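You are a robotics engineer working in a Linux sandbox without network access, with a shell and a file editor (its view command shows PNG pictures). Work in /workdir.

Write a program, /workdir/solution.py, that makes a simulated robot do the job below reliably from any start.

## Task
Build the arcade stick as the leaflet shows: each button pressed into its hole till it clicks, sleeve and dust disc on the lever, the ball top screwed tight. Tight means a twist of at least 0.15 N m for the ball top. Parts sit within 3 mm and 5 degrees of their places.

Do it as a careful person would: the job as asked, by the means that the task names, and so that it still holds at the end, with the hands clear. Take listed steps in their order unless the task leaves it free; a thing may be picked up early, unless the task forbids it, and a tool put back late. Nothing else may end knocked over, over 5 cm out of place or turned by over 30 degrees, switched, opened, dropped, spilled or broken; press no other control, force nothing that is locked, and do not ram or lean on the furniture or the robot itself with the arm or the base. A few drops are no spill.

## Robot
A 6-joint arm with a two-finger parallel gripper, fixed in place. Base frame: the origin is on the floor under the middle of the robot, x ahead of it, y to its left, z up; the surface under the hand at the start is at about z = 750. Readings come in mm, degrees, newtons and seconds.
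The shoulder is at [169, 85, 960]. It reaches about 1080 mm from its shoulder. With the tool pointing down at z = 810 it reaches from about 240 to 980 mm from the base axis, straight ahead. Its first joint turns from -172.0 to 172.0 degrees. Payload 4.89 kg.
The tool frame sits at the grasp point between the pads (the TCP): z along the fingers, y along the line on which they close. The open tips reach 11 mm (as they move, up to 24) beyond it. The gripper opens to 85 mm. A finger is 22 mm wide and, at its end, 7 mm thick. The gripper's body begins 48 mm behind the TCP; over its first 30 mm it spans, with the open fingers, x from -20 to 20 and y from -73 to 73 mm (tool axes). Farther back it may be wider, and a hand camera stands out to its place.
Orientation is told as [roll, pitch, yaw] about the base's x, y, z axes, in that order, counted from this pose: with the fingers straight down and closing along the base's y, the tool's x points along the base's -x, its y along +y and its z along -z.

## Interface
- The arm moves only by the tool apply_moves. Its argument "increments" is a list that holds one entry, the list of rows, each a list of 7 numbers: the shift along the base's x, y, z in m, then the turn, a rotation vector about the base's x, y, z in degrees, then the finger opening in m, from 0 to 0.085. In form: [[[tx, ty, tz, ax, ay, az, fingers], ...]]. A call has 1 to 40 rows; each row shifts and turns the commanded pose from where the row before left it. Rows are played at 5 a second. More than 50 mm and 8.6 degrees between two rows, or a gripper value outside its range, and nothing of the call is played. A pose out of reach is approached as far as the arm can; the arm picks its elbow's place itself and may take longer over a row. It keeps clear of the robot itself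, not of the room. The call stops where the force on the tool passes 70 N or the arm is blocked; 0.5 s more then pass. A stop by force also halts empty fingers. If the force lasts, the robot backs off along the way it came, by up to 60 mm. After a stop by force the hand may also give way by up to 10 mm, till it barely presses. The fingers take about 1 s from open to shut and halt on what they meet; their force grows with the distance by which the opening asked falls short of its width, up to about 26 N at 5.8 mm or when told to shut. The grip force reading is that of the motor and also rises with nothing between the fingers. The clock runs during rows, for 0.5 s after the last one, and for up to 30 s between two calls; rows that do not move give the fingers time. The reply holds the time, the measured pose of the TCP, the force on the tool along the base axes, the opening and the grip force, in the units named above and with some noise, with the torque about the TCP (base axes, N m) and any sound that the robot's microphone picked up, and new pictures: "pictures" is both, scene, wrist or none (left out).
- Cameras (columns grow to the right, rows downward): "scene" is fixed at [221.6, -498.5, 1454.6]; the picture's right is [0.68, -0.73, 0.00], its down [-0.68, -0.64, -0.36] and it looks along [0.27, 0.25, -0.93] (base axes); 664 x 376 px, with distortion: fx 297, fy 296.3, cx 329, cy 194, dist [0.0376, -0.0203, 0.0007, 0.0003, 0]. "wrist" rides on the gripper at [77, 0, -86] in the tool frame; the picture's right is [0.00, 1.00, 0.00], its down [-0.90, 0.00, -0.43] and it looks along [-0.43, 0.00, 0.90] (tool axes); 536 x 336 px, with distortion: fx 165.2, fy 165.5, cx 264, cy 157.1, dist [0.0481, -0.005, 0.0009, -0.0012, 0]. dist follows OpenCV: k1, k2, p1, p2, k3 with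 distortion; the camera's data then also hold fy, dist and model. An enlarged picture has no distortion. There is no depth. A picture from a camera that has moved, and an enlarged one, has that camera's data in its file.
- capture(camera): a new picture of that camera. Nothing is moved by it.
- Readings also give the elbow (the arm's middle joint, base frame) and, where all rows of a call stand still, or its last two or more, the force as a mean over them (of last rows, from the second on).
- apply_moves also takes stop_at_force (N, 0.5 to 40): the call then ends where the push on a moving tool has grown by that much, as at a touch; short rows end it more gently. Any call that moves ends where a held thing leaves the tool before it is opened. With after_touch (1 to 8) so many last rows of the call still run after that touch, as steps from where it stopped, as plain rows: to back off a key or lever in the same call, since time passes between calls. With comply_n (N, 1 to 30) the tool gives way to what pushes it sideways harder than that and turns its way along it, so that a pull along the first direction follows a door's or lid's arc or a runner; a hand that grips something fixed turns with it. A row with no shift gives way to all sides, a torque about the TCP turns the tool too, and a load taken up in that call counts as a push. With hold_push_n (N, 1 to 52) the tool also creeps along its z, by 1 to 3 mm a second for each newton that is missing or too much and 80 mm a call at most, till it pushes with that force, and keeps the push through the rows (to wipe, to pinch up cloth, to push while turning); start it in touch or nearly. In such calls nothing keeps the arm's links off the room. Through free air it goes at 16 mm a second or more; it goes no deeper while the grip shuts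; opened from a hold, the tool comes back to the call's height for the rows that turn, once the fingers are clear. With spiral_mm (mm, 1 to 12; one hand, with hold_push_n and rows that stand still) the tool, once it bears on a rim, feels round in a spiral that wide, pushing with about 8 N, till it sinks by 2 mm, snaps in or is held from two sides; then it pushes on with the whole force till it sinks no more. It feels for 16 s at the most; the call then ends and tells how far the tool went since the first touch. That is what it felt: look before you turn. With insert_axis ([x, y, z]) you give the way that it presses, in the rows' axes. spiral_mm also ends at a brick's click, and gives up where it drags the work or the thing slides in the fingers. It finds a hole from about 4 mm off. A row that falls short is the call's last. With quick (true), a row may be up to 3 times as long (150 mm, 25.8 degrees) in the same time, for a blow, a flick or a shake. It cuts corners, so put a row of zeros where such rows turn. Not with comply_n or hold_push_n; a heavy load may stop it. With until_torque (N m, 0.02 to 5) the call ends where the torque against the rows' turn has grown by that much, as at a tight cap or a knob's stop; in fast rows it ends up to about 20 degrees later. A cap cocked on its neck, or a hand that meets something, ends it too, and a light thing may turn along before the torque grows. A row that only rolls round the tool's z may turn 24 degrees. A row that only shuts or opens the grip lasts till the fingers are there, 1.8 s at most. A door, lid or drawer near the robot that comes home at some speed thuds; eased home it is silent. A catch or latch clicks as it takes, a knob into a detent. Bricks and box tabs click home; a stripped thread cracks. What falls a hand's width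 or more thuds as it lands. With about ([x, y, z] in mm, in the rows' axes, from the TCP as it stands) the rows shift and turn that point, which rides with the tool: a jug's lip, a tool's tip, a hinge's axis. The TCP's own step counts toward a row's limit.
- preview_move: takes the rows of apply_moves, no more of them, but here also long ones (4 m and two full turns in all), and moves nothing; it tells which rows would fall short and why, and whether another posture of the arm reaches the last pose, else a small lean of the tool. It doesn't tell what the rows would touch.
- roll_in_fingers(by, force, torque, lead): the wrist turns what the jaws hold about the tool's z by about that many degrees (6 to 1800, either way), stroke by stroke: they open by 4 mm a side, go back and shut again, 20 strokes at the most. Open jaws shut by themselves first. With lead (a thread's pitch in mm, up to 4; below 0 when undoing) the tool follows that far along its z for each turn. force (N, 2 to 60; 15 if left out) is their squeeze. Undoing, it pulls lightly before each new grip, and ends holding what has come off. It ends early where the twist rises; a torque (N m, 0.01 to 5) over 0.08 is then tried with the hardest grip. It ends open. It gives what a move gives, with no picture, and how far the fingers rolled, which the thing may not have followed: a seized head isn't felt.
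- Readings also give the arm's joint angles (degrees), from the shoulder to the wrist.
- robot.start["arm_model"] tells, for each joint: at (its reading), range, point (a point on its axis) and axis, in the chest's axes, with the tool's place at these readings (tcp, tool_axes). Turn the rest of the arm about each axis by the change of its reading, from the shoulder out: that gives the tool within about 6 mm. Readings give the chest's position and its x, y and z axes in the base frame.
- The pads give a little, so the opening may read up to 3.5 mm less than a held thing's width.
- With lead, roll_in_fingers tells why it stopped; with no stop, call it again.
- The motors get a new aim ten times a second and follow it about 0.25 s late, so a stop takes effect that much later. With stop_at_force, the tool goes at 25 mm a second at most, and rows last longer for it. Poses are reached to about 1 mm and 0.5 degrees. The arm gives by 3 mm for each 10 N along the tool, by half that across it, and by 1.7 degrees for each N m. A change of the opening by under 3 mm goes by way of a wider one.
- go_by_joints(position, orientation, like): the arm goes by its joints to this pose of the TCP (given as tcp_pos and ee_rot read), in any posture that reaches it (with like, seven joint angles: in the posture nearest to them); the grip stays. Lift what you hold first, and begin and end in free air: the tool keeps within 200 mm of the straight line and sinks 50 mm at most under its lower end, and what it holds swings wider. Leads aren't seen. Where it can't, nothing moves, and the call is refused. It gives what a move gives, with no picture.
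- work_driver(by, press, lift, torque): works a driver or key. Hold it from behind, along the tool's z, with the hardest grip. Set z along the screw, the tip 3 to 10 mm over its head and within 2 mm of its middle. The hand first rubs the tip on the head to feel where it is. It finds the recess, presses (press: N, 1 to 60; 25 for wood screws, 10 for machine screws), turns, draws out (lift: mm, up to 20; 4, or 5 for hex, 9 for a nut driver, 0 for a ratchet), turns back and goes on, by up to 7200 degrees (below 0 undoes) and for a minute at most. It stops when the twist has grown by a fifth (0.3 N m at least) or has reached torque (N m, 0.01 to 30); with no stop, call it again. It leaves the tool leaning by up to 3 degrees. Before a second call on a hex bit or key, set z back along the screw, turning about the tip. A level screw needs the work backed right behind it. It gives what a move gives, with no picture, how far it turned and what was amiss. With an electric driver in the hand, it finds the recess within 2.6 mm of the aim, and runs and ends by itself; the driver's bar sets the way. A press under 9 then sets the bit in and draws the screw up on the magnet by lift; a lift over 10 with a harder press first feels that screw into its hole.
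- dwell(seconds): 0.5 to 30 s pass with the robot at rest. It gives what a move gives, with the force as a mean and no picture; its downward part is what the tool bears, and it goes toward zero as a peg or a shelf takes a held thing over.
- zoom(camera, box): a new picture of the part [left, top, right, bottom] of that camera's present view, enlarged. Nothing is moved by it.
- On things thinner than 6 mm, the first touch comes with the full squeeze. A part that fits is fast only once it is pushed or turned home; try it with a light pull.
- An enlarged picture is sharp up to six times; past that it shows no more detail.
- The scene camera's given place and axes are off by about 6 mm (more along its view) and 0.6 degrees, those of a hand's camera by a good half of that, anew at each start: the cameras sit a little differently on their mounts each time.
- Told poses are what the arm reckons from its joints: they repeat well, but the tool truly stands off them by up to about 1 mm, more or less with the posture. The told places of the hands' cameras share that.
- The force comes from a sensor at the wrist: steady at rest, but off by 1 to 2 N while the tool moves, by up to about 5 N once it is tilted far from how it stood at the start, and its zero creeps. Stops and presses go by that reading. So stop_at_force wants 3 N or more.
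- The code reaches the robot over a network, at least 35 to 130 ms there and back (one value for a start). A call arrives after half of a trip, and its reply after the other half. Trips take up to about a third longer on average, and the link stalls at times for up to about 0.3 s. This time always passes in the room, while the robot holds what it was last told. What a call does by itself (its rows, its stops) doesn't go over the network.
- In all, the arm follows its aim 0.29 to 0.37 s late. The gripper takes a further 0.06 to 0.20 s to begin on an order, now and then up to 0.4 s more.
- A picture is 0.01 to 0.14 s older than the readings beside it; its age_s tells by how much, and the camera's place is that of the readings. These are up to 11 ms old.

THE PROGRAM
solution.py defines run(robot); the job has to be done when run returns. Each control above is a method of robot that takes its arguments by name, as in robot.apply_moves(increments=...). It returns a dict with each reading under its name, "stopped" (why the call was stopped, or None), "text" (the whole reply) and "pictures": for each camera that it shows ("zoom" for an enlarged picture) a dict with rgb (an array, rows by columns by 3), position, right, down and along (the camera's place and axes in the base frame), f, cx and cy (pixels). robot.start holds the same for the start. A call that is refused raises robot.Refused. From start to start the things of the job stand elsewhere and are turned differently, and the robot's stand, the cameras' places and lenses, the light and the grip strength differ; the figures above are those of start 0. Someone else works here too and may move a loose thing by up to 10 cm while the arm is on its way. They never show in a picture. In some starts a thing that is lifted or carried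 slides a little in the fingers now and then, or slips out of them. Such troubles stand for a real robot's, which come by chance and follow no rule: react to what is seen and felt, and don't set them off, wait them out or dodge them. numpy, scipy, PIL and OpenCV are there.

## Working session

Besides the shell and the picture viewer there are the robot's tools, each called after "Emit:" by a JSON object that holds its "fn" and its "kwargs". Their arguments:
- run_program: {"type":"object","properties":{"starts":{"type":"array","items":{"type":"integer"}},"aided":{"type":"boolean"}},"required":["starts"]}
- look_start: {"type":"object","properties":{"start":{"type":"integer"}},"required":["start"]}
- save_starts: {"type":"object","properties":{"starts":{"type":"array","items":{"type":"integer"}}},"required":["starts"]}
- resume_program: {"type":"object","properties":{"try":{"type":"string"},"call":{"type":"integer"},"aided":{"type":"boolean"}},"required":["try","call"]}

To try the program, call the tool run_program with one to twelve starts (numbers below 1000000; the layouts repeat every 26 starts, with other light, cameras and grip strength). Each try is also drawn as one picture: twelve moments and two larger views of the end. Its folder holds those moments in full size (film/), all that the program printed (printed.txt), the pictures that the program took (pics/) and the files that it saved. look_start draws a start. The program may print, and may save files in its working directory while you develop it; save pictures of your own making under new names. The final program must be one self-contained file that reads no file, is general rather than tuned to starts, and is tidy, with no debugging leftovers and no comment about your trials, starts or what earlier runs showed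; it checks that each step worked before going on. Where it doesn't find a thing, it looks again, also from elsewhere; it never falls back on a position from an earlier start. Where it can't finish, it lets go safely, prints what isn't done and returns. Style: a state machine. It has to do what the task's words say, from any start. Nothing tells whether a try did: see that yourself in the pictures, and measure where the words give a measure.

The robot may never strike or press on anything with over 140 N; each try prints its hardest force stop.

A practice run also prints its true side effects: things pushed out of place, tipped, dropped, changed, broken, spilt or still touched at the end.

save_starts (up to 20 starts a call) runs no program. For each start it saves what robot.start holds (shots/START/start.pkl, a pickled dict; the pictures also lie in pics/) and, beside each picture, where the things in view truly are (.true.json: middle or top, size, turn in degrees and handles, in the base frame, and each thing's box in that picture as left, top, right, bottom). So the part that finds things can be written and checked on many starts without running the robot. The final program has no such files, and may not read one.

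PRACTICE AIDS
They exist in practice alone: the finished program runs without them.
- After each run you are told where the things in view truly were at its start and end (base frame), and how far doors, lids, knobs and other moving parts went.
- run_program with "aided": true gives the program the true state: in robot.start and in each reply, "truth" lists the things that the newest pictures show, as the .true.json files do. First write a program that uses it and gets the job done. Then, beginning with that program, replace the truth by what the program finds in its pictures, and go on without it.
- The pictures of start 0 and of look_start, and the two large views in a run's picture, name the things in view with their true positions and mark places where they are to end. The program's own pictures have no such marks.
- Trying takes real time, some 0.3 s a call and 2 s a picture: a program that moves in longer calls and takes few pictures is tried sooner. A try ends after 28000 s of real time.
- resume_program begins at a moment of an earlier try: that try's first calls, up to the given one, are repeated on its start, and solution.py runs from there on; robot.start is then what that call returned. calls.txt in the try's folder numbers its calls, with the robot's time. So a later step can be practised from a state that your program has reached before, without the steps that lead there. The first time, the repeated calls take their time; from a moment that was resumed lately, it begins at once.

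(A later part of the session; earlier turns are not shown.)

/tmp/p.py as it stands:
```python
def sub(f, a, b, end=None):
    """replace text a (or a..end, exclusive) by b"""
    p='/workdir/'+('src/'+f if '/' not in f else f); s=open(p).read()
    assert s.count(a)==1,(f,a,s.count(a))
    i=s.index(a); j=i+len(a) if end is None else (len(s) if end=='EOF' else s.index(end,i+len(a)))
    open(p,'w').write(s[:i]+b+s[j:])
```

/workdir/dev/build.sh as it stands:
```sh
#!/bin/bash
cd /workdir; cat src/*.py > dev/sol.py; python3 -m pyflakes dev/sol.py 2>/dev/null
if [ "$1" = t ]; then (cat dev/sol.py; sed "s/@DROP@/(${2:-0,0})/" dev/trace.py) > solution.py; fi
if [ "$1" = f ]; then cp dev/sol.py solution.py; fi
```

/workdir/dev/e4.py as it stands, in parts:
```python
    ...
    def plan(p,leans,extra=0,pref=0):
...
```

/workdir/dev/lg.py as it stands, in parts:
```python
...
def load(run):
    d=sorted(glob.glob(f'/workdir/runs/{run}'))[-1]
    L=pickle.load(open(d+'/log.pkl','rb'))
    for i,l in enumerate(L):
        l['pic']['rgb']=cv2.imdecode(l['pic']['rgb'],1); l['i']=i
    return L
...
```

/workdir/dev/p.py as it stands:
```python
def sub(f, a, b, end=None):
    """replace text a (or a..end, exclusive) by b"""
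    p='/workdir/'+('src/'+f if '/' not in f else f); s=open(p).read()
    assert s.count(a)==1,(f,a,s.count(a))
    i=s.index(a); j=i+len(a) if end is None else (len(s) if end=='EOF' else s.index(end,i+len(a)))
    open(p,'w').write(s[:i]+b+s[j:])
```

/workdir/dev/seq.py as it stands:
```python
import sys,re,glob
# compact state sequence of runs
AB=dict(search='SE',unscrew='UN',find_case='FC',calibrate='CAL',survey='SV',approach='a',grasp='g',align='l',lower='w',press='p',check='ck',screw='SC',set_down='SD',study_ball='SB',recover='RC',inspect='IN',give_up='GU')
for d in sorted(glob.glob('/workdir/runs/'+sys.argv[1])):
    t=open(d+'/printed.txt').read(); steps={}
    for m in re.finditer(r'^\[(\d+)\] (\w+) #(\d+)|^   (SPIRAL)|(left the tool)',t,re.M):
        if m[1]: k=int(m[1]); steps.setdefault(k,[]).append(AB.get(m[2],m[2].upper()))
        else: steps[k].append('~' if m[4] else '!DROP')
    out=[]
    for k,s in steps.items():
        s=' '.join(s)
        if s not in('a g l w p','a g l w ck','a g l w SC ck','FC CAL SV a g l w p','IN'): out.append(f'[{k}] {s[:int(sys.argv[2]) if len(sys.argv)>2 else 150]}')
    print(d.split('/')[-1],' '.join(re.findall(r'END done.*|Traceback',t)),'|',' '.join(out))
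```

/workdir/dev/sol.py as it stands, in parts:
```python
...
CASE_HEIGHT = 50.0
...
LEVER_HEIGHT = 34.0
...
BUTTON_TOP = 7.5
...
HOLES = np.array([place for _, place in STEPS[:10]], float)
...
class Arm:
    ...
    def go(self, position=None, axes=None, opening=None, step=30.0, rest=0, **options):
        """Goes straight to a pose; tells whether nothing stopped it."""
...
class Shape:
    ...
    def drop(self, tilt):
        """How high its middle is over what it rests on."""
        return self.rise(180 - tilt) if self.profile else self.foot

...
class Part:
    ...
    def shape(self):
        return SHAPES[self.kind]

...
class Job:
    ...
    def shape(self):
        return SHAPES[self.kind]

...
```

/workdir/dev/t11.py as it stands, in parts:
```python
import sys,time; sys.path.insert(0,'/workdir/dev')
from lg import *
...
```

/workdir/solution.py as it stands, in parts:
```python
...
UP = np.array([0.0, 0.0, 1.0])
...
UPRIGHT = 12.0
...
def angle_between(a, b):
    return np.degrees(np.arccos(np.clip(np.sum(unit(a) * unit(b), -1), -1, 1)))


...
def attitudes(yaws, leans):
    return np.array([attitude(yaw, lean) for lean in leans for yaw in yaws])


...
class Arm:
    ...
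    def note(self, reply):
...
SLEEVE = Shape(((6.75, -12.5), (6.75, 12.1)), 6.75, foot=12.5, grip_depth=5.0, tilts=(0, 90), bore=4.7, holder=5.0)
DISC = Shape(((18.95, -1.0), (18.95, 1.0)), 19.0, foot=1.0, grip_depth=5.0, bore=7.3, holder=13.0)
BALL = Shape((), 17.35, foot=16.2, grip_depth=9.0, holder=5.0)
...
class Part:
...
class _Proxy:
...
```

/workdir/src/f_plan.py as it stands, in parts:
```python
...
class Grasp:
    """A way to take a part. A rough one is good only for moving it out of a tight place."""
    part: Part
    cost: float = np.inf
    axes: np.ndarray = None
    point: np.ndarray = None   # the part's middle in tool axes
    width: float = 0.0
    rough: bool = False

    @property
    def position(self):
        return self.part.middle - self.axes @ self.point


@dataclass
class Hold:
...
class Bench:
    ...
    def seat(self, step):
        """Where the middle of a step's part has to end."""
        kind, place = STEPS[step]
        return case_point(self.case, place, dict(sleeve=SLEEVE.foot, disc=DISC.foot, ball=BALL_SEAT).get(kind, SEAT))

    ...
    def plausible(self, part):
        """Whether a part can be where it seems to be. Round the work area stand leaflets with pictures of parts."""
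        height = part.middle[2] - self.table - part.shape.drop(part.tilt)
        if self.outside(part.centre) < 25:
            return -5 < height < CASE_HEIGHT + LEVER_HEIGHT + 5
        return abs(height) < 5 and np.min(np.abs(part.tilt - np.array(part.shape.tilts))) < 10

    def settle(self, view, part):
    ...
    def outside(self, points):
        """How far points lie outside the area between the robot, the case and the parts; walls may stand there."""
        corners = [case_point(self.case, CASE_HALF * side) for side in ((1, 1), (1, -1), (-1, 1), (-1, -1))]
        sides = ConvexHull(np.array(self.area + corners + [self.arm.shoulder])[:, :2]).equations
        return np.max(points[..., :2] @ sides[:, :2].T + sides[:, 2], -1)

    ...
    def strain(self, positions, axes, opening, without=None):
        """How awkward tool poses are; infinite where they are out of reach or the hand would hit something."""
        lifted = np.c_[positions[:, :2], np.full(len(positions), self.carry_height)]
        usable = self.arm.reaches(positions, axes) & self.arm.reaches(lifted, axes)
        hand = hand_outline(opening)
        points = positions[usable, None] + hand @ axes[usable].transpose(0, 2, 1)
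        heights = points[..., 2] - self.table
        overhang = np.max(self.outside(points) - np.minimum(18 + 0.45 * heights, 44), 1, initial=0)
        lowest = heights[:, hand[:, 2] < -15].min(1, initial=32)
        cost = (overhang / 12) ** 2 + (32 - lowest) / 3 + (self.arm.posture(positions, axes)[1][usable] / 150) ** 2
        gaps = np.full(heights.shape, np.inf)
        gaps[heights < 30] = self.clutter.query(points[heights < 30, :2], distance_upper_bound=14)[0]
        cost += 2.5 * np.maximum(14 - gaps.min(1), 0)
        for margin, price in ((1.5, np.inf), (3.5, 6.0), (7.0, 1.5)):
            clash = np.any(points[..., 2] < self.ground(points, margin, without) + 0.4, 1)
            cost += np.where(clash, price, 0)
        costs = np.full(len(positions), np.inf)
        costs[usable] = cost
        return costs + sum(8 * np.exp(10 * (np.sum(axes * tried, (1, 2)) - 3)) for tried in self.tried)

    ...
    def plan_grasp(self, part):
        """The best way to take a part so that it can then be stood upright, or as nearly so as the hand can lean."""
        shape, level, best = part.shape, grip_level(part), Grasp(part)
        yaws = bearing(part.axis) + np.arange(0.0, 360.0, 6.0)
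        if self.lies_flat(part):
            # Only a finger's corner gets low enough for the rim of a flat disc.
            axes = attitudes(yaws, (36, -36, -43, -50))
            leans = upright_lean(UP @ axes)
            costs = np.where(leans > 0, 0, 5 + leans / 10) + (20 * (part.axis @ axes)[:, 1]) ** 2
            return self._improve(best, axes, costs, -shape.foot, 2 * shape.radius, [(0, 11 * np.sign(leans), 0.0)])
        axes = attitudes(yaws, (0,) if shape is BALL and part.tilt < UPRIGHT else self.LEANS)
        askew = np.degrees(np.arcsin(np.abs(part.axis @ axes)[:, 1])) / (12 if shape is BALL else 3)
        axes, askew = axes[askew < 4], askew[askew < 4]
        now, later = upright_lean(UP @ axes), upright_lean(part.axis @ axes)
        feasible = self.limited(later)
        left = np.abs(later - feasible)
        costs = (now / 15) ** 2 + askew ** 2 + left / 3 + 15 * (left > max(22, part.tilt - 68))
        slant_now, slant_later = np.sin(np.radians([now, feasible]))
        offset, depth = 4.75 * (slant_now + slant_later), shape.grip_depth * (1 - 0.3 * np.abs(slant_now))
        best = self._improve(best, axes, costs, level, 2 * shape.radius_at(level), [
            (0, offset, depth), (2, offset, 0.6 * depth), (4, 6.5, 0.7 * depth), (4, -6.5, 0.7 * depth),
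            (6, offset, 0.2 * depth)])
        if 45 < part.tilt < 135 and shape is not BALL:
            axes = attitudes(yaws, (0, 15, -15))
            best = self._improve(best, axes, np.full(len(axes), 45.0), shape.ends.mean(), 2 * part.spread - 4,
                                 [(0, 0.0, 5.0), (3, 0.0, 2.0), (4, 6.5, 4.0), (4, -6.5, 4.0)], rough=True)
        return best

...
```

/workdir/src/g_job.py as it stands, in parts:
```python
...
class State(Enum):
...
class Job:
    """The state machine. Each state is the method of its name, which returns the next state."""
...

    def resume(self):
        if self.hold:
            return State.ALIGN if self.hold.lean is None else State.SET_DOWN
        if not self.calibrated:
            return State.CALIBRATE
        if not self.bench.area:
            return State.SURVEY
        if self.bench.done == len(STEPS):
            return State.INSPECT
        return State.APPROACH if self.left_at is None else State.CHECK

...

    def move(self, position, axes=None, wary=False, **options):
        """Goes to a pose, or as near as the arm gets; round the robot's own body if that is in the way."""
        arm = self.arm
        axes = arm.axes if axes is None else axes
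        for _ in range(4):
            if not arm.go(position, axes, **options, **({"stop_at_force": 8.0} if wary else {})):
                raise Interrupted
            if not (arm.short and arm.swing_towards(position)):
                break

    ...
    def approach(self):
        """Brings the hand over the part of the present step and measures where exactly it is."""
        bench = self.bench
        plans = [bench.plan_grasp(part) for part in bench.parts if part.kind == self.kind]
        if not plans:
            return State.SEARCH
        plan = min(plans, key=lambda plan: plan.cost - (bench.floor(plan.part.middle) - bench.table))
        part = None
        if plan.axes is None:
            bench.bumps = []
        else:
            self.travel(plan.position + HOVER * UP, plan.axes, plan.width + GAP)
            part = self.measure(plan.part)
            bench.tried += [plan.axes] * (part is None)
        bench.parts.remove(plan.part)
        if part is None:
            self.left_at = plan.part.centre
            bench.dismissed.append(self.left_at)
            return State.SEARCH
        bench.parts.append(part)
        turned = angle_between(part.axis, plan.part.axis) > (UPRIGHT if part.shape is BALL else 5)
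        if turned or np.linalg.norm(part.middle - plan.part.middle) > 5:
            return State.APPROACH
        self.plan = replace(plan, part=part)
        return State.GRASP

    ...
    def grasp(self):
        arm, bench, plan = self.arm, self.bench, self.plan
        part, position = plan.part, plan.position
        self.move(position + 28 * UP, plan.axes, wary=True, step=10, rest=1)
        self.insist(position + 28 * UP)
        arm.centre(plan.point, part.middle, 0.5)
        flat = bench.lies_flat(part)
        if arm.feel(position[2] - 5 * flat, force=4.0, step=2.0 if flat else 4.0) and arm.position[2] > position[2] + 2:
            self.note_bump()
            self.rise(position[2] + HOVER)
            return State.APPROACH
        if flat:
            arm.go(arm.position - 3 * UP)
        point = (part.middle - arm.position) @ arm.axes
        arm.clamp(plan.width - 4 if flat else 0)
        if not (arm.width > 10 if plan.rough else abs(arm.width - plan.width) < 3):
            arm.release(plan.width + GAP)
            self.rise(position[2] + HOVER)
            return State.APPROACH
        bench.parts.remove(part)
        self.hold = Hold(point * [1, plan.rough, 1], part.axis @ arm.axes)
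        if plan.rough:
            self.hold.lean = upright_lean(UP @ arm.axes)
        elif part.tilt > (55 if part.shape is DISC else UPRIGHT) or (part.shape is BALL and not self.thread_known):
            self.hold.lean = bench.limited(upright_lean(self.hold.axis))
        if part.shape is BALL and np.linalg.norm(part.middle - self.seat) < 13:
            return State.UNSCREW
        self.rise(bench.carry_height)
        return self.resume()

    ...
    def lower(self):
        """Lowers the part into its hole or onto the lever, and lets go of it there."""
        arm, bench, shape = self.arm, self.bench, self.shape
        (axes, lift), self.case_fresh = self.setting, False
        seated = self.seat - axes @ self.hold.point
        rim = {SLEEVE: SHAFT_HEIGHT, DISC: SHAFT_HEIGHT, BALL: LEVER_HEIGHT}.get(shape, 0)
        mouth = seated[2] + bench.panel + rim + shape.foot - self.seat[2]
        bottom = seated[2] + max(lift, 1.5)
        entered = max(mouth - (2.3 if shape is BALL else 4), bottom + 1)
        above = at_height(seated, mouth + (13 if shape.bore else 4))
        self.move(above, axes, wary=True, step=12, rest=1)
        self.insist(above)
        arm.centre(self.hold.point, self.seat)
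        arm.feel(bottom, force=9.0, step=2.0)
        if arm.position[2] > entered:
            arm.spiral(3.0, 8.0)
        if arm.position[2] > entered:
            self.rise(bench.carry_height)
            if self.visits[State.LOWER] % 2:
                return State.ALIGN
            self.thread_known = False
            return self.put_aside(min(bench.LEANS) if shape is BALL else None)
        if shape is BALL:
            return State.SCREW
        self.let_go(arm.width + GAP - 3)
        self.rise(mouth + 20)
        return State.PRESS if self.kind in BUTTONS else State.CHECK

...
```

```bash
cd /workdir && cat > /tmp/e5.py <<'EOF'
import sys
sys.path.insert(0,'/workdir/dev')
from p import sub
sub('f_plan.py','''        overhang = np.max(self.outside(points) - np.minimum(18 + 0.45 * heights, 44), 1, initial=0)
''','''        room = np.maximum(np.minimum(18 + 0.45 * heights, 44), self.outside(without.centre) + 8 if without else 0)
        overhang = np.max(self.outside(points) - room, 1, initial=0)
''')
sub('f_plan.py','''        axes = attitudes(yaws, (0,) if shape is BALL and part.tilt < UPRIGHT else self.LEANS)
''','''        straight = shape is BALL and part.tilt < UPRIGHT and self.outside(part.middle) < 10
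        axes = attitudes(yaws, (0,) if straight else self.LEANS)
''')
sub('f_plan.py','''            (0, offset, depth), (2, offset, 0.6 * depth), (4, 6.5, 0.7 * depth), (4, -6.5, 0.7 * depth),
            (6, offset, 0.2 * depth)])''','''            (0, offset, depth), (3, offset, 0.6 * depth), (9, 6.5, 0.7 * depth), (9, -6.5, 0.7 * depth),
            (12, offset, 0.2 * depth)])''')
sub('g_job.py','''        elif part.tilt > (55 if part.shape is DISC else UPRIGHT) or (part.shape is BALL and not self.thread_known):
''','''        elif part.tilt > (55 if part.shape is DISC else UPRIGHT) or (part.shape is BALL and not self.screwable):
''')
sub('g_job.py','''    def resume(self):''','''    @property
    def screwable(self):
        """Whether the held ball's thread is known to point along the fingers."""
        return self.thread_known and angle_between(self.hold.axis, -UP) < 5

    def resume(self):''')
sub('g_job.py','''        axes = arm.axes if axes is None else axes
        for _ in range(4):''','''        axes = arm.axes if axes is None else axes
        if self.hold and self.shape in (BALL, SLEEVE):
            options.setdefault("step", 12)    # if they slipped out at speed, they would roll far
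        for _ in range(4):''')
sub('g_job.py','''        entered = max(mouth - (2.3 if shape is BALL else 4), bottom + 1)''','''        entered = max(mouth - {BALL: 2.3, DISC: 12.0}.get(shape, 4.0), bottom + 1)''')
sub('g_job.py','''        turned = angle_between(part.axis, plan.part.axis) > (UPRIGHT if part.shape is BALL else 5)
''','''        leeway = UPRIGHT if part.shape is BALL else 4 + self.visits[State.APPROACH]
        turned = angle_between(part.axis, plan.part.axis) > leeway
''')
EOF
python3 /tmp/e5.py; grep -n "def travel" -A18 src/g_job.py; cat > dev/x_resume.py <<'EOF'

# ======== experiment: go on from a logged state
def run(robot):
    RUN,N,STATE='@RUN@',@N@,'@STATE@'
    L=_pickle.load(open(f'/workdir/runs/{RUN}/log.pkl','rb')); l=[x for x in L if x['n']<=N][-1]
    r=_Proxy(robot); r.start=_pickle.load(open(f"/workdir/shots/{RUN.split('start')[1]}/start.pkl",'rb'))
    j=Job(r); a=j.arm; b=j.bench; a.note(robot.start); a.opening=min(a.width,85)
    j.eye.mount_error=l['e']; j.calibrated=True; b.case=l['case']; b.done=l['done']; b.parts=[Part(*q) for q in l['parts']]
    first=[x for x in L if x['state']=='approach'][0]; b.area=[q[1] for q in first['parts']]; b.holder=[q[1] for q in first['parts'] if q[0]=='disc'][0]
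    fc=j.find_case
    def once():
        j.find_case=fc; return State[STATE]
    j.find_case=once; _JOB[0]=j
    try: j.run()
    finally:
        _pickle.dump(_LOG,open('log.pkl','wb')); print('END done',b.done,'calls',_N[0],'pics',len(_LOG),'t',a.reply['time']); print(' '*4000)
EOF
cat > dev/res.sh <<'EOF'
#!/bin/bash
# res.sh RUN CALL STATE
cd /workdir; dev/build.sh t; sed "s/@RUN@/$1/;s/@N@/$2/;s/@STATE@/$3/" dev/x_resume.py >> solution.py
EOF
chmod +x dev/res.sh; dev/res.sh 024_start98 402 SEARCH
```

```text
121:    def travel(self, position, axes, opening=None):
122-        """Goes over everything to a pose. The hand turns only where it has room, and feels its way in strange places."""
123-        arm, bench = self.arm, self.bench
124-        near = np.linalg.norm((position - arm.position)[:2]) < 12
125-        turning = Rotation.from_matrix(axes @ arm.axes.T).magnitude() > np.radians(10)
126-        strange = bool(bench.area) and bench.outside(position) > 25
127-        if turning or not near:
128-            self.rise(bench.carry_height)
129-            above = at_height(position, max(position[2], bench.carry_height))
130-            if turning:
131-                inside = bench.turning_place(arm.position, arm.axes)
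132-                if np.linalg.norm(inside - arm.position) > 5:
133-                    self.move(inside, opening=opening)
134-                self.move(bench.turning_place(above, axes), axes, opening=opening)
135-            if above[2] > position[2] + 5:
136-                self.move(above, axes, strange, opening=opening)
137-        self.move(position, axes, strange or position[2] < bench.carry_height - 5, opening=opening, step=20, rest=2)
138-
139-    def look(self, target, height):
```

Emit:
{"fn": "save_starts", "kwargs": {"starts": [98]}}

```text
shots/98: start.pkl, pics/000_scene.true.json, pics/000_wrist.true.json
```

```bash
cd /workdir && cat > /tmp/e6.py <<'EOF'
import sys
sys.path.insert(0,'/workdir/dev')
from p import sub
sub('g_job.py','''    def move(self, position, axes=None, wary=False, **options):''','''    def move(self, position, axes=None, wary=False, step=30.0, **options):''')
sub('g_job.py','''            options.setdefault("step", 12)    # if they slipped out at speed, they would roll far
''','''            step = min(step, 12.0)    # if they slipped out at speed, they would roll far
''')
sub('g_job.py','''            if not arm.go(position, axes, **options,''','''            if not arm.go(position, axes, step=step, **options,''')
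EOF
python3 /tmp/e6.py; dev/res.sh 024_start98 402 SEARCH
```

```text
(no output)
```

Emit:
{"fn": "resume_program", "kwargs": {"try": "024_start98", "call": 402}}

```text
start 98: the program crashed; ended at 697 s after 0 calls; force stops 0; side effects: none; picture: runs/026_start98/film.png
truly, at the start (base frame, mm): arcade stick case middle [533.0, -346.0, 792.0], turned 52.0 degrees; lever sleeve middle [612.0, -462.0, 762.0], turned -176.0 degrees; dust disc middle [672.0, -583.0, 764.0], turned -134.0 degrees; blue arcade button middle [642.0, -430.0, 766.0], turned -126.0 degrees; red arcade button middle [799.0, -297.0, 766.0], turned 125.0 degrees; yellow arcade button middle [848.0, -242.0, 766.0], turned 38.0 degrees; green arcade button middle [682.0, -475.0, 766.0], turned -129.0 degrees; red arcade button middle [610.0, -532.0, 766.0], turned 14.0 degrees; yellow arcade button middle [625.0, -188.0, 766.0], turned -30.0 degrees; green arcade button middle [834.0, -338.0, 766.0], turned 129.0 degrees; blue arcade button middle [739.0, -393.0, 766.0], turned 130.0 degrees; small white button middle [881.0, -314.0, 764.0], turned 31.0 degrees; small white button middle [770.0, -481.0, 764.0], turned 104.0 degrees; ball top middle [590.0, -657.0, 766.0], turned 149.0 degrees
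truly, at the end (base frame, mm): arcade stick case middle [533.0, -346.0, 792.0], turned 52.0 degrees; lever sleeve middle [490.0, -409.0, 812.0], turned -174.0 degrees; dust disc middle [491.0, -409.0, 801.0], turned -124.0 degrees; blue arcade button middle [608.0, -287.0, 792.0], turned -130.0 degrees; red arcade button middle [546.0, -376.0, 792.0], turned 87.0 degrees; yellow arcade button middle [558.0, -340.0, 792.0], turned -5.0 degrees; green arcade button middle [578.0, -264.0, 792.0], turned -129.0 degrees; red arcade button middle [528.0, -317.0, 792.0], turned 13.0 degrees; yellow arcade button middle [550.0, -288.0, 792.0], turned -61.0 degrees; green arcade button middle [580.0, -312.0, 792.0], turned -110.0 degrees; blue arcade button middle [516.0, -353.0, 792.0], turned 81.0 degrees; small white button middle [520.0, -265.0, 793.0], turned 63.0 degrees; small white button middle [498.0, -293.0, 793.0], turned 104.0 degrees; thumb nut middle [427.0, -457.0, 756.0], turned -135.0 degrees; thumb nut middle [462.0, -492.0, 756.0], turned -135.0 degrees; thumb nut middle [392.0, -492.0, 756.0], turned -135.0 degrees
Traceback (most recent call last):
  File "solution.py", line 1868, in run
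    r=_Proxy(robot); r.start=_pickle.load(open(f"/workdir/shots/{RUN.split('start')[1]}/start.pkl",'rb'))
  File "solution.py", line 1781, in __init__
    s.rng=np.random.default_rng(int(r.start['pictures']['wrist']['rgb'].sum())); s.plan={}
                                    ~~~~~~~~~~~~~~~~~~~^^^^^^^^^
KeyError: 'wrist'
```

```bash
cd /workdir && python3 - <<'EOF'
s=open('dev/x_resume.py').read()
s=s.replace("r=_Proxy(robot); r.start=_pickle.load(open(f\"/workdir/shots/{RUN.split('start')[1]}/start.pkl\",'rb'))","now=robot.start; robot.start=_pickle.load(open(f\"/workdir/shots/{RUN.split('start')[1]}/start.pkl\",'rb')); r=_Proxy(robot)").replace("a.note(robot.start)","a.note(now)")
open('dev/x_resume.py','w').write(s)
EOF
dev/res.sh 024_start98 402 SEARCH
```

```text
(no output)
```

Emit:
{"fn": "resume_program", "kwargs": {"try": "024_start98", "call": 402}}

```text
start 98: the program ran to its end; ended at 1118 s after 167 calls; force stops 0; side effects: none; picture: runs/027_start98/film.png
truly, at the start (base frame, mm): arcade stick case middle [533.0, -346.0, 792.0], turned 52.0 degrees; lever sleeve middle [612.0, -462.0, 762.0], turned -176.0 degrees; dust disc middle [672.0, -583.0, 764.0], turned -134.0 degrees; blue arcade button middle [642.0, -430.0, 766.0], turned -126.0 degrees; red arcade button middle [799.0, -297.0, 766.0], turned 125.0 degrees; yellow arcade button middle [848.0, -242.0, 766.0], turned 38.0 degrees; green arcade button middle [682.0, -475.0, 766.0], turned -129.0 degrees; red arcade button middle [610.0, -532.0, 766.0], turned 14.0 degrees; yellow arcade button middle [625.0, -188.0, 766.0], turned -30.0 degrees; green arcade button middle [834.0, -338.0, 766.0], turned 129.0 degrees; blue arcade button middle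 [739.0, -393.0, 766.0], turned 130.0 degrees; small white button middle [881.0, -314.0, 764.0], turned 31.0 degrees; small white button middle [770.0, -481.0, 764.0], turned 104.0 degrees; ball top middle [590.0, -657.0, 766.0], turned 149.0 degrees
truly, at the end (base frame, mm): arcade stick case middle [533.0, -346.0, 792.0], turned 52.0 degrees; dust disc middle [490.0, -409.0, 801.0], turned -124.0 degrees; blue arcade button middle [608.0, -288.0, 792.0], turned -130.0 degrees; red arcade button middle [546.0, -376.0, 792.0], turned 87.0 degrees; yellow arcade button middle [558.0, -340.0, 792.0], turned -5.0 degrees; green arcade button middle [578.0, -264.0, 792.0], turned -129.0 degrees; red arcade button middle [528.0, -317.0, 792.0], turned 13.0 degrees; yellow arcade button middle [550.0, -288.0, 792.0], turned -62.0 degrees; green arcade button middle [580.0, -312.0, 792.0], turned -110.0 degrees; blue arcade button middle [516.0, -353.0, 792.0], turned 81.0 degrees; small white button middle [520.0, -265.0, 793.0], turned 63.0 degrees; small white button middle [498.0, -293.0, 793.0], turned 104.0 degrees; ball top middle [490.0, -409.0, 842.0], turned -21.0 degrees; thumb nut middle [462.0, -492.0, 756.0], turned -135.0 degrees; thumb nut middle [427.0, -457.0, 756.0], turned -135.0 degrees; round cell middle [507.0, -548.0, 764.0], turned -135.0 degrees
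```

```bash
cd /workdir && cut -c1-150 runs/027_start98/printed.txt | grep -v "s0.[0-4][0-9]$\|s-0" | head -50
```

```text
[12] search #0 t=697 pic=0
      find_pose pic7 x2 ball[ 542.4 -374.7  816.2]t0b0s0.47 -> ball[ 545.7 -376.2  799.6]t0b0s0.67
      find_pose pic13 x2 ball[ 539.8 -365.3  816.2]t0b0s0.52 -> ball[ 545.4 -376.8  798.8]t0b0s0.68
      find_pose pic29 x2 ball[769.1 -23.1 766.2]t0b0s0.54 -> ball[774.1 -21.  764.8]t0b0s0.80
[12] approach #48 t=734 pic=30
   #50 appl p=[766.9 -30.8 885.9] w=46.6 F=[-2.5 -1.8  0.9] row 13: TOUCH 
[12] recover #50 t=750 pic=30
[12] find_case #51 t=754 pic=30
      search_case [0.78, [ 533.7 -346.8  800.    51. ]]
      fit_case d=[-0.  -0.6  0.1  1.1] share=0.52
    [ 533.7 -347.5  800.1   52.1]
[12] approach #55 t=761 pic=32
      measure ball[772.5 -21.6 766.2]t0b0s0.87
    grasp(c6.3 yaw42lean22 [ 3.6  0.  14.8] w35)
[12] grasp #59 t=781 pic=33
    hold [ 4.   0.  15.6] up-lean 22 22.000272794295594 w 34.4 
[12] set_down #63 t=789 pic=33
   #68 appl p=[ 722.8 -374.2  781.4] w=34.4 F=[-0.7  1.1  1.6] row 13: TOUCH 
    at [ 722.4 -374.2  826.2] yaw12lean22
[12] study_ball #70 t=811 pic=33
      measure ball[ 726.3 -374.1  766.3]t0b0s0.84
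      measure ball[ 726.1 -373.8  766.3]t94b-123s0.78
[12] approach #80 t=836 pic=35
      measure ball[ 725.2 -374.5  766.3]t94b-123s0.94
    grasp(c10.2 yaw51lean36 [-0.8  0.  15.4] w35)
[12] grasp #85 t=849 pic=36
    hold [-1.1  0.  15.4] up-lean -58 -50.0 w 33.7 
[12] set_down #96 t=866 pic=36
   #100 appl p=[ 688.8 -414.3  778.4] w=33.7 F=[ 3.1  1.8 -2.3] row 11: TOUCH 
    at [ 688.3 -413.7  822.8] yaw31lean-50
[12] study_ball #102 t=881 pic=36
      measure ball[ 682.2 -418.9  766.2]t0b0s0.84
      measure ball[ 682.1 -417.6  766.2]t0b0s0.77
      measure ball[ 680.6 -417.1  766.2]t0b0s0.87
      measure ball[ 679.8 -418.2  766.2]t0b0s0.86
      measure ball[ 680.1 -419.2  766.1]t0b0s0.82
      measure ball[ 681.3 -419.8  766.2]t0b0s0.85
[12] approach #132 t=948 pic=42
      measure ball[ 680.7 -417.9  766.2]t0b0s0.62
    grasp(c0.0 yaw-42lean-0 [ 0.   0.  13.8] w35)
[12] grasp #137 t=961 pic=43
    hold [-0.4  0.  13.3] up-lean 0 None w 34.4 
[12] align #149 t=979 pic=43
      fit_case d=[-0.1  0.4 -0.4  0. ] share=0.58
      find_held d=[-0.1  0.4  0.3] turn=-0.0 share=0.98
    hold [-0.5  0.4 13.7] up-lean 0 None w 34.4 [yaw-42lean0, 0.00]
[12] lower #152 t=984 pic=45
   #157 appl p=[ 489.2 -408.8  858.8] w=34.4 F=[0.  1.  0.8] row 8: TOUCH 
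[12] screw #157 t=991 pic=45
   #158 roll p=[ 489.2 -409.2  858.3] w=51.4 F=[-0.2  1.2  0.1] None 
```

```bash
cd /workdir && cat > /tmp/e7.py <<'EOF'
import sys
sys.path.insert(0,'/workdir/dev')
from p import sub
sub('f_plan.py','''        height = part.middle[2] - self.table - part.shape.drop(part.tilt)
        if self.outside(part.centre) < 25:
            return -5 < height < CASE_HEIGHT + LEVER_HEIGHT + 5
        return abs(height) < 5 and np.min(np.abs(part.tilt - np.array(part.shape.tilts))) < 10
''','''        lowest, floor = part.middle[2] - part.shape.drop(part.tilt), self.floor(part.middle)
        if self.outside(part.centre) > 25:
            return abs(lowest - floor) < 5 and np.min(np.abs(part.tilt - np.array(part.shape.tilts))) < 10
        gaps = np.linalg.norm([(part.centre - self.seat(step))[:2] for step in range(len(HOLES))], axis=1)
        if np.any(gaps[:self.filled] < 8):
            floor = self.panel + BUTTON_TOP
        elif np.any(gaps[self.filled:] < 20):
            floor = self.table
        return floor - 5 < lowest < self.panel + LEVER_HEIGHT + 5
''')
EOF
python3 /tmp/e7.py; dev/build.sh t 0,1
```

```text
(no output)
```

Emit:
{"fn": "run_program", "kwargs": {"starts": [106,108,111,114,116,119,122,125], "aided": true}}

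```text
start 106: the program ran to its end; ended at 1398 s after 822 calls; force stops 0; side effects: none; picture: runs/028_start106/film.png
truly, at the start (base frame, mm): arcade stick case middle [341.0, 454.0, 792.0], turned 136.0 degrees; lever sleeve middle [730.0, 548.0, 762.0], turned -75.0 degrees; dust disc middle [645.0, 601.0, 764.0], turned -51.0 degrees; blue arcade button middle [486.0, 505.0, 766.0], turned -57.0 degrees; red arcade button middle [506.0, 758.0, 766.0], turned 123.0 degrees; yellow arcade button middle [271.0, 754.0, 766.0], turned -17.0 degrees; green arcade button middle [414.0, 776.0, 766.0], turned -41.0 degrees; red arcade button middle [536.0, 449.0, 766.0], turned 146.0 degrees; yellow arcade button middle [275.0, 678.0, 766.0], turned -129.0 degrees; green arcade button middle [551.0, 700.0, 766.0], turned -109.0 degrees; blue arcade button middle [404.0, 583.0, 766.0], turned 12.0 degrees; small white button middle [365.0, 670.0, 764.0], turned -4.0 degrees; small white button middle [335.0, 731.0, 764.0], turned 40.0 degrees; ball top middle [520.0, 602.0, 767.0], turned -138.0 degrees; thumb nut middle [528.0, 356.0, 756.0], turned -45.0 degrees; thumb nut middle [563.0, 392.0, 756.0], turned -45.0 degrees
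truly, at the end (base frame, mm): arcade stick case middle [341.0, 454.0, 792.0], turned 136.0 degrees; lever sleeve middle [399.0, 404.0, 812.0], turned -83.0 degrees; dust disc middle [460.0, 457.0, 769.0], turned -37.0 degrees; blue arcade button middle [291.0, 534.0, 792.0], turned -54.0 degrees; red arcade button middle [372.0, 463.0, 792.0], turned 94.0 degrees; yellow arcade button middle [338.0, 479.0, 792.0], turned -56.0 degrees; green arcade button middle [312.0, 504.0, 792.0], turned -15.0 degrees; red arcade button middle [312.0, 452.0, 792.0], turned 142.0 degrees; yellow arcade button middle [286.0, 477.0, 792.0], turned -110.0 degrees; green arcade button middle [264.0, 507.0, 792.0], turned -110.0 degrees; blue arcade button middle [346.0, 435.0, 792.0], turned -39.0 degrees; small white button middle [259.0, 449.0, 793.0], turned 55.0 degrees; small white button middle [285.0, 424.0, 793.0], turned 38.0 degrees; ball top middle [520.0, 602.0, 767.0], turned -138.0 degrees; thumb nut middle [528.0, 356.0, 756.0], turned -45.0 degrees; thumb nut middle [563.0, 392.0, 756.0], turned -45.0 degrees

start 108: the program ran to its end; ended at 1377 s after 648 calls; force stops 0; side effects: none; picture: runs/028_start108/film.png
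truly, at the start (base frame, mm): arcade stick case middle [563.0, 378.0, 792.0], turned -9.0 degrees; lever sleeve middle [715.0, 538.0, 762.0], turned -3.0 degrees; dust disc middle [822.0, 261.0, 764.0], turned -90.0 degrees; blue arcade button middle [752.0, 309.0, 766.0], turned -85.0 degrees; red arcade button middle [824.0, 613.0, 766.0], turned 46.0 degrees; yellow arcade button middle [819.0, 514.0, 766.0], turned 123.0 degrees; green arcade button middle [752.0, 403.0, 766.0], turned 170.0 degrees; red arcade button middle [747.0, 248.0, 766.0], turned 56.0 degrees; yellow arcade button middle [684.0, 634.0, 766.0], turned -152.0 degrees; green arcade button middle [831.0, 425.0, 766.0], turned -101.0 degrees; blue arcade button middle [735.0, 472.0, 766.0], turned 169.0 degrees; small white button middle [574.0, 513.0, 764.0], turned -7.0 degrees; small white button middle [810.0, 362.0, 764.0], turned -143.0 degrees; ball top middle [822.0, 204.0, 772.0], turned -90.0 degrees; thumb nut middle [625.0, 179.0, 756.0], turned -90.0 degrees; thumb nut middle [575.0, 179.0, 756.0], turned -90.0 degrees
truly, at the end (base frame, mm): arcade stick case middle [563.0, 377.0, 792.0], turned -9.0 degrees; dust disc middle [488.0, 386.0, 801.0], turned 94.0 degrees; blue arcade button middle [548.0, 390.0, 792.0], turned -77.0 degrees; red arcade button middle [542.0, 352.0, 792.0], turned 43.0 degrees; yellow arcade button middle [621.0, 390.0, 792.0], turned 122.0 degrees; green arcade button middle [656.0, 377.0, 792.0], turned 172.0 degrees; red arcade button middle [586.0, 396.0, 792.0], turned 77.0 degrees; yellow arcade button middle [580.0, 358.0, 792.0], turned 164.0 degrees; green arcade button middle [615.0, 352.0, 792.0], turned -71.0 degrees; blue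 arcade button middle [650.0, 340.0, 792.0], turned -164.0 degrees; small white button middle [628.0, 427.0, 793.0], turned -29.0 degrees; small white button middle [592.0, 433.0, 793.0], turned -141.0 degrees; ball top middle [487.0, 386.0, 842.0], turned 101.0 degrees; thumb nut middle [575.0, 179.0, 756.0], turned -90.0 degrees; thumb nut middle [625.0, 179.0, 756.0], turned -90.0 degrees; round cell middle [696.0, 171.0, 764.0], turned -90.0 degrees

start 111: the program ran to its end; ended at 1252 s after 566 calls; force stops 0; side effects: none; picture: runs/028_start111/film.png
truly, at the start (base frame, mm): arcade stick case middle [452.0, 364.0, 792.0], turned 82.0 degrees; lever sleeve middle [643.0, 372.0, 762.0], turned -42.0 degrees; dust disc middle [738.0, 330.0, 764.0], turned -84.0 degrees; blue arcade button middle [594.0, 433.0, 766.0], turned 85.0 degrees; red arcade button middle [533.0, 537.0, 766.0], turned 53.0 degrees; yellow arcade button middle [718.0, 681.0, 766.0], turned -102.0 degrees; green arcade button middle [661.0, 482.0, 766.0], turned 24.0 degrees; red arcade button middle [701.0, 424.0, 766.0], turned 89.0 degrees; yellow arcade button middle [663.0, 305.0, 766.0], turned 114.0 degrees; green arcade button middle [701.0, 545.0, 766.0], turned 107.0 degrees; blue arcade button middle [513.0, 670.0, 766.0], turned 31.0 degrees; small white button middle [509.0, 595.0, 764.0], turned -151.0 degrees; small white button middle [594.0, 293.0, 764.0], turned -143.0 degrees; ball top middle [743.0, 273.0, 772.0], turned -84.0 degrees; fan guard middle [615.0, 73.0, 765.0], turned -90.0 degrees; round cell middle [596.0, 171.0, 764.0], turned -90.0 degrees
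truly, at the end (base frame, mm): arcade stick case middle [363.0, 398.0, 792.0], turned 64.0 degrees; lever sleeve middle [333.0, 328.0, 812.0], turned -43.0 degrees; dust disc middle [333.0, 328.0, 801.0], turned -1.0 degrees; blue arcade button middle [347.0, 388.0, 792.0], turned 115.0 degrees; red arcade button middle [381.0, 372.0, 792.0], turned 136.0 degrees; yellow arcade button middle [386.0, 409.0, 792.0], turned -144.0 degrees; green arcade button middle [390.0, 488.0, 792.0], turned 27.0 degrees; red arcade button middle [352.0, 426.0, 792.0], turned 91.0 degrees; yellow arcade button middle [368.0, 458.0, 792.0], turned 112.0 degrees; green arcade button middle [402.0, 442.0, 792.0], turned 87.0 degrees; blue arcade button middle [424.0, 471.0, 792.0], turned -59.0 degrees; small white button middle [318.0, 442.0, 793.0], turned -151.0 degrees; small white button middle [334.0, 475.0, 793.0], turned -120.0 degrees; ball top middle [333.0, 328.0, 842.0], turned 131.0 degrees; thumb nut middle [475.0, 179.0, 756.0], turned -90.0 degrees; thumb nut middle [525.0, 179.0, 756.0], turned -90.0 degrees

start 114: the program ran to its end; ended at 2138 s after 1067 calls; force stops 0; side effects: none; picture: runs/028_start114/film.png
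truly, at the start (base frame, mm): arcade stick case middle [566.0, -286.0, 792.0], turned -136.0 degrees; lever sleeve middle [788.0, -356.0, 762.0], turned -138.0 degrees; dust disc middle [666.0, -509.0, 764.0], turned -146.0 degrees; blue arcade button middle [738.0, -111.0, 766.0], turned -42.0 degrees; red arcade button middle [818.0, -259.0, 766.0], turned -130.0 degrees; yellow arcade button middle [839.0, -321.0, 766.0], turned -126.0 degrees; green arcade button middle [720.0, -338.0, 766.0], turned -30.0 degrees; red arcade button middle [623.0, -419.0, 766.0], turned -15.0 degrees; yellow arcade button middle [764.0, -218.0, 766.0], turned -146.0 degrees; green arcade button middle [705.0, -181.0, 766.0], turned 127.0 degrees; blue arcade button middle [774.0, -311.0, 766.0], turned 132.0 degrees; small white button middle [746.0, -410.0, 764.0], turned 162.0 degrees; small white button middle [809.0, -171.0, 764.0], turned 5.0 degrees; ball top middle [685.0, -394.0, 767.0], turned -60.0 degrees; thumb nut middle [427.0, -386.0, 756.0], turned -135.0 degrees; thumb nut middle [462.0, -421.0, 756.0], turned -135.0 degrees
truly, at the end (base frame, mm): arcade stick case middle [566.0, -286.0, 792.0], turned -136.0 degrees; lever sleeve middle [617.0, -229.0, 812.0], turned -148.0 degrees; dust disc middle [617.0, -229.0, 801.0], turned -175.0 degrees; blue arcade button middle [484.0, -334.0, 792.0], turned -112.0 degrees; red arcade button middle [558.0, -254.0, 792.0], turned 179.0 degrees; yellow arcade button middle [540.0, -288.0, 792.0], turned -96.0 degrees; green arcade button middle [511.0, -361.0, 792.0], turned -31.0 degrees; red arcade button middle [567.0, -315.0, 792.0], turned 35.0 degrees; yellow arcade button middle [541.0, -341.0, 792.0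], turned -123.0 degrees; green arcade button middle [515.0, -313.0, 792.0], turned 128.0 degrees; blue arcade button middle [584.0, -282.0, 792.0], turned 72.0 degrees; small white button middle [594.0, -342.0, 793.0], turned 161.0 degrees; small white button middle [568.0, -368.0, 793.0], turned -79.0 degrees; ball top middle [617.0, -230.0, 842.0], turned -34.0 degrees; thumb nut middle [462.0, -421.0, 756.0], turned -135.0 degrees; round cell middle [507.0, -477.0, 764.0], turned -135.0 degrees

start 116: the program ran to its end; ended at 1085 s after 519 calls; force stops 0; side effects: none; picture: runs/028_start116/film.png
truly, at the start (base frame, mm): arcade stick case middle [501.0, 440.0, 792.0], turned 6.0 degrees; lever sleeve middle [745.0, 587.0, 762.0], turned 148.0 degrees; dust disc middle [776.0, 309.0, 764.0], turned -89.0 degrees; blue arcade button middle [692.0, 389.0, 766.0], turned -90.0 degrees; red arcade button middle [681.0, 537.0, 766.0], turned -174.0 degrees; yellow arcade button middle [747.0, 729.0, 766.0], turned -95.0 degrees; green arcade button middle [630.0, 622.0, 766.0], turned 90.0 degrees; red arcade button middle [692.0, 309.0, 766.0], turned 50.0 degrees; yellow arcade button middle [700.0, 469.0, 766.0], turned 99.0 degrees; green arcade button middle [766.0, 446.0, 766.0], turned -19.0 degrees; blue arcade button middle [620.0, 687.0, 766.0], turned 103.0 degrees; small white button middle [561.0, 609.0, 764.0], turned 23.0 degrees; small white button middle [771.0, 641.0, 764.0], turned 16.0 degrees; ball top middle [777.0, 252.0, 772.0], turned -89.0 degrees; thumb nut middle [525.0, 229.0, 756.0], turned -90.0 degrees; thumb nut middle [525.0, 179.0, 756.0], turned -90.0 degrees
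truly, at the end (base frame, mm): arcade stick case middle [501.0, 440.0, 792.0], turned 6.0 degrees; dust disc middle [425.0, 427.0, 801.0], turned -92.0 degrees; blue arcade button middle [484.0, 448.0, 792.0], turned -88.0 degrees; red arcade button middle [518.0, 463.0, 792.0], turned -171.0 degrees; yellow arcade button middle [522.0, 426.0, 792.0], turned 163.0 degrees; green arcade button middle [591.0, 464.0, 792.0], turned 89.0 degrees; red arcade button middle [488.0, 410.0, 792.0], turned 91.0 degrees; yellow arcade button middle [554.0, 467.0, 792.0], turned 38.0 degrees; green arcade button middle [558.0, 429.0, 792.0], turned -25.0 degrees; blue arcade button middle [595.0, 426.0, 792.0], turned 94.0 degrees; small white button middle [514.0, 501.0, 793.0], turned 20.0 degrees; small white button middle [550.0, 505.0, 793.0], turned 13.0 degrees; ball top middle [425.0, 428.0, 842.0], turned -118.0 degrees; thumb nut middle [525.0, 229.0, 756.0], turned -90.0 degrees; thumb nut middle [575.0, 229.0, 756.0], turned -90.0 degrees; round cell middle [646.0, 221.0, 764.0], turned -90.0 degrees

start 119: the program ran to its end; ended at 1643 s after 754 calls; force stops 0; side effects: none; picture: runs/028_start119/film.png
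truly, at the start (base frame, mm): arcade stick case middle [617.0, 41.0, 792.0], turned -5.0 degrees; lever sleeve middle [826.0, -98.0, 762.0], turned 127.0 degrees; dust disc middle [885.0, -24.0, 764.0], turned -95.0 degrees; blue arcade button middle [824.0, 298.0, 766.0], turned -162.0 degrees; red arcade button middle [765.0, 303.0, 766.0], turned 143.0 degrees; yellow arcade button middle [829.0, 388.0, 766.0], turned -1.0 degrees; green arcade button middle [883.0, 304.0, 766.0], turned -170.0 degrees; red arcade button middle [811.0, 134.0, 766.0], turned -65.0 degrees; yellow arcade button middle [695.0, 238.0, 766.0], turned 87.0 degrees; green arcade button middle [853.0, 239.0, 766.0], turned 105.0 degrees; blue arcade button middle [669.0, 179.0, 766.0], turned 157.0 degrees; small white button middle [864.0, 138.0, 764.0], turned -174.0 degrees; small white button middle [811.0, 62.0, 764.0], turned -10.0 degrees; ball top middle [796.0, -2.0, 767.0], turned -4.0 degrees; thumb nut middle [625.0, -121.0, 756.0], turned -90.0 degrees; thumb nut middle [675.0, -121.0, 756.0], turned -90.0 degrees
truly, at the end (base frame, mm): arcade stick case middle [617.0, 41.0, 792.0], turned -5.0 degrees; dust disc middle [541.0, 43.0, 801.0], turned -56.0 degrees; blue arcade button middle [602.0, 52.0, 792.0], turned -163.0 degrees; red arcade button middle [598.0, 14.0, 792.0], turned 177.0 degrees; yellow arcade button middle [635.0, 23.0, 792.0], turned -126.0 degrees; green arcade button middle [671.0, 20.0, 792.0], turned -150.0 degrees; red arcade button middle [638.0, 61.0, 792.0], turned -69.0 degrees; yellow arcade button middle [674.0, 58.0, 792.0], turned 26.0 degrees; green arcade button middle [710.0, 48.0, 792.0], turned 105.0 degrees; blue arcade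 button middle [707.0, 11.0, 792.0], turned -140.0 degrees; small white button middle [642.0, 99.0, 793.0], turned -178.0 degrees; small white button middle [677.0, 96.0, 793.0], turned -6.0 degrees; ball top middle [541.0, 43.0, 842.0], turned 129.0 degrees; thumb nut middle [625.0, -121.0, 756.0], turned -90.0 degrees; thumb nut middle [675.0, -121.0, 756.0], turned -90.0 degrees; round cell middle [746.0, -129.0, 764.0], turned -90.0 degrees

start 122: the program ran to its end; ended at 1902 s after 910 calls; force stops 0; side effects: none; picture: runs/028_start122/film.png
truly, at the start (base frame, mm): arcade stick case middle [327.0, -534.0, 792.0], turned -83.0 degrees; lever sleeve middle [337.0, -796.0, 762.0], turned -132.0 degrees; dust disc middle [240.0, -791.0, 764.0], turned 179.0 degrees; blue arcade button middle [357.0, -722.0, 766.0], turned 23.0 degrees; red arcade button middle [645.0, -770.0, 766.0], turned -145.0 degrees; yellow arcade button middle [633.0, -612.0, 766.0], turned 23.0 degrees; green arcade button middle [522.0, -554.0, 766.0], turned 101.0 degrees; red arcade button middle [255.0, -721.0, 766.0], turned -14.0 degrees; yellow arcade button middle [548.0, -682.0, 766.0], turned 76.0 degrees; green arcade button middle [470.0, -739.0, 766.0], turned 103.0 degrees; blue arcade button middle [414.0, -732.0, 766.0], turned 76.0 degrees; small white button middle [465.0, -632.0, 764.0], turned 91.0 degrees; small white button middle [457.0, -563.0, 764.0], turned 56.0 degrees; ball top middle [183.0, -790.0, 772.0], turned 179.0 degrees; thumb nut middle [129.0, -525.0, 756.0], turned 180.0 degrees; thumb nut middle [179.0, -525.0, 756.0], turned 180.0 degrees
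truly, at the end (base frame, mm): arcade stick case middle [327.0, -534.0, 792.0], turned -83.0 degrees; lever sleeve middle [314.0, -459.0, 812.0], turned -127.0 degrees; dust disc middle [314.0, -459.0, 801.0], turned 177.0 degrees; blue arcade button middle [335.0, -517.0, 792.0], turned 23.0 degrees; red arcade button middle [297.0, -522.0, 792.0], turned -134.0 degrees; yellow arcade button middle [314.0, -556.0, 792.0], turned -111.0 degrees; green arcade button middle [353.0, -624.0, 792.0], turned 98.0 degrees; red arcade button middle [351.0, -552.0, 792.0], turned -58.0 degrees; yellow arcade button middle [355.0, -587.0, 792.0], turned 14.0 degrees; green arcade button middle [318.0, -592.0, 792.0], turned 47.0 degrees; blue arcade button middle [315.0, -628.0, 792.0], turned 137.0 degrees; small white button middle [389.0, -547.0, 793.0], turned 91.0 degrees; small white button middle [393.0, -583.0, 793.0], turned 34.0 degrees; ball top middle [325.0, -489.0, 816.0], turned 47.0 degrees; thumb nut middle [179.0, -525.0, 756.0], turned 180.0 degrees; thumb nut middle [179.0, -575.0, 756.0], turned 180.0 degrees

start 125: the program ran to its end; ended at 1091 s after 538 calls; force stops 0; side effects: none; picture: runs/028_start125/film.png
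truly, at the start (base frame, mm): arcade stick case middle [575.0, 216.0, 792.0], turned -89.0 degrees; lever sleeve middle [829.0, 221.0, 762.0], turned 138.0 degrees; dust disc middle [821.0, 95.0, 764.0], turned -88.0 degrees; blue arcade button middle [693.0, 137.0, 766.0], turned -99.0 degrees; red arcade button middle [571.0, 399.0, 766.0], turned -175.0 degrees; yellow arcade button middle [682.0, 501.0, 766.0], turned -64.0 degrees; green arcade button middle [779.0, 452.0, 766.0], turned -107.0 degrees; red arcade button middle [750.0, 170.0, 766.0], turned 77.0 degrees; yellow arcade button middle [822.0, 323.0, 766.0], turned -58.0 degrees; green arcade button middle [780.0, 383.0, 766.0], turned -95.0 degrees; blue arcade button middle [711.0, 246.0, 766.0], turned 171.0 degrees; small white button middle [732.0, 363.0, 764.0], turned -5.0 degrees; small white button middle [738.0, 316.0, 764.0], turned -86.0 degrees; ball top middle [829.0, 23.0, 772.0], turned -15.0 degrees
truly, at the end (base frame, mm): arcade stick case middle [575.0, 216.0, 792.0], turned -89.0 degrees; lever sleeve middle [569.0, 292.0, 812.0], turned 128.0 degrees; dust disc middle [570.0, 292.0, 801.0], turned -95.0 degrees; blue arcade button middle [555.0, 123.0, 792.0], turned -101.0 degrees; red arcade button middle [547.0, 231.0, 792.0], turned 62.0 degrees; yellow arcade button middle [560.0, 196.0, 792.0], turned -102.0 degrees; green arcade button middle [561.0, 160.0, 792.0], turned 174.0 degrees; red arcade button middle [598.0, 196.0, 792.0], turned 73.0 degrees; yellow arcade button middle [599.0, 160.0, 792.0], turned -26.0 degrees; green arcade button middle [593.0, 124.0, 792.0], turned -95.0 degrees; blue arcade button middle [585.0, 232.0, 792.0], turned 110.0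 degrees; small white button middle [637.0, 161.0, 793.0], turned 45.0 degrees; small white button middle [636.0, 197.0, 793.0], turned -85.0 degrees; ball top middle [569.0, 292.0, 842.0], turned -10.0 degrees; thumb nut middle [625.0, 29.0, 756.0], turned -90.0 degrees; thumb nut middle [575.0, 29.0, 756.0], turned -90.0 degrees
```

```bash
cd /workdir; python3 dev/seq.py '028*' 260; echo; awk '/^\[12\]/{f=1} f' runs/028_start122/printed.txt | grep "find_pose\|measure" | awk '{print $1,$2,$(NF-2),$(NF-1),$NF}' | grep "32[0-9]\.\|31[0-9]\." | head -12
```

```text
028_start106 END done 11 calls 822 pics 325 t 1398.1 | [10] a g l !DROP RC ck SE a g l w ck [11] a g l !DROP RC ck SE SV a SE SV a SE a SE GU
028_start108 END done 13 calls 648 pics 117 t 1377.3 | [5] a SE a g l w p [10] a g l !DROP RC ck SE a g l w ck [11] a g l !DROP RC ck SE a g l w ~ ck [12] a g SD SB a g l !DROP RC ck SE a a g SD SB a g SD SB a g SD SB a g SD SB a g l w SC ck
028_start111 END done 13 calls 566 pics 112 t 1251.5 | [0] FC CAL FC CAL SV a g l w p [10] a g l !DROP RC ck SE a g l w ck [11] a g l !DROP RC ck SE a g !DROP RC ck SE a g !DROP RC ck SE a g l w ~ !DROP RC ck [12] a a g l !DROP RC ck SE a a g SD SB a g SD SB a g l w SC ck
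028_start114 END done 13 calls 1067 pics 343 t 2137.8 | [1] a SE a g l w p [10] a g l !DROP RC ck SE a g l w ck [11] a g l !DROP RC ck SE a SE SV a SE SV a SE a g !DROP RC ck SE a g l !DROP RC ck SE a g a g l w ck [12] a g SD SB a g l !DROP RC ck SE a g SD SB a g l w ~ l w ~ SD SB a g SD SB a g l w SC ck
028_start116 END done 13 calls 518 pics 106 t 1084.4 | [10] a g l !DROP RC FC l w ck [11] a g l !DROP RC ck SE a g l w !DROP RC ck SE a g l w ~ ck [12] a a g l !DROP RC ck SE a g SD SB a g SD SB a g l w SC ck
028_start119 END done 13 calls 754 pics 176 t 1642.4 | [10] a g l !DROP RC ck SE a g l w ck [11] a g l !DROP RC ck SE a g l FC l w ck [12] a g SD SB a g l !DROP RC ck SE a RC FC a RC FC a a RC FC a RC FC a RC FC a g SD SB a g SD SB a g SD SB a g SD SB a g l w SC ck
028_start122 END done 12 calls 910 pics 174 t 1902.5 | [10] a g l !DROP RC ck SE a g l w ck [11] a g l !DROP RC ck SE a g l w ck [12] a g SD SB a g l !DROP RC ck SE a a g SD SB a g SD SB a g SD SB a g SD SB a g l w SC ck SE a g SD SB a g SD SB a g l w SC ck SE a g SD SB a g SD SB a g l SD SB a g l w SC ck SE a GU
028_start125 END done 13 calls 538 pics 105 t 1090.9 | [10] a g l !DROP RC ck SE a g l w ck [11] a g l !DROP RC ck SE a a a a a a g l w ck [12] a a g l !DROP RC ck SE a g SD SB a g SD SB a g l w SC ck

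find_pose pic119 317.2 -464.1 787.6]t0b0s-0.22
find_pose pic172 325.3 -490.2 816.4]t0b0s0.87
measure ball[ 325.3 -490.2 816.1]t0b0s0.69
```

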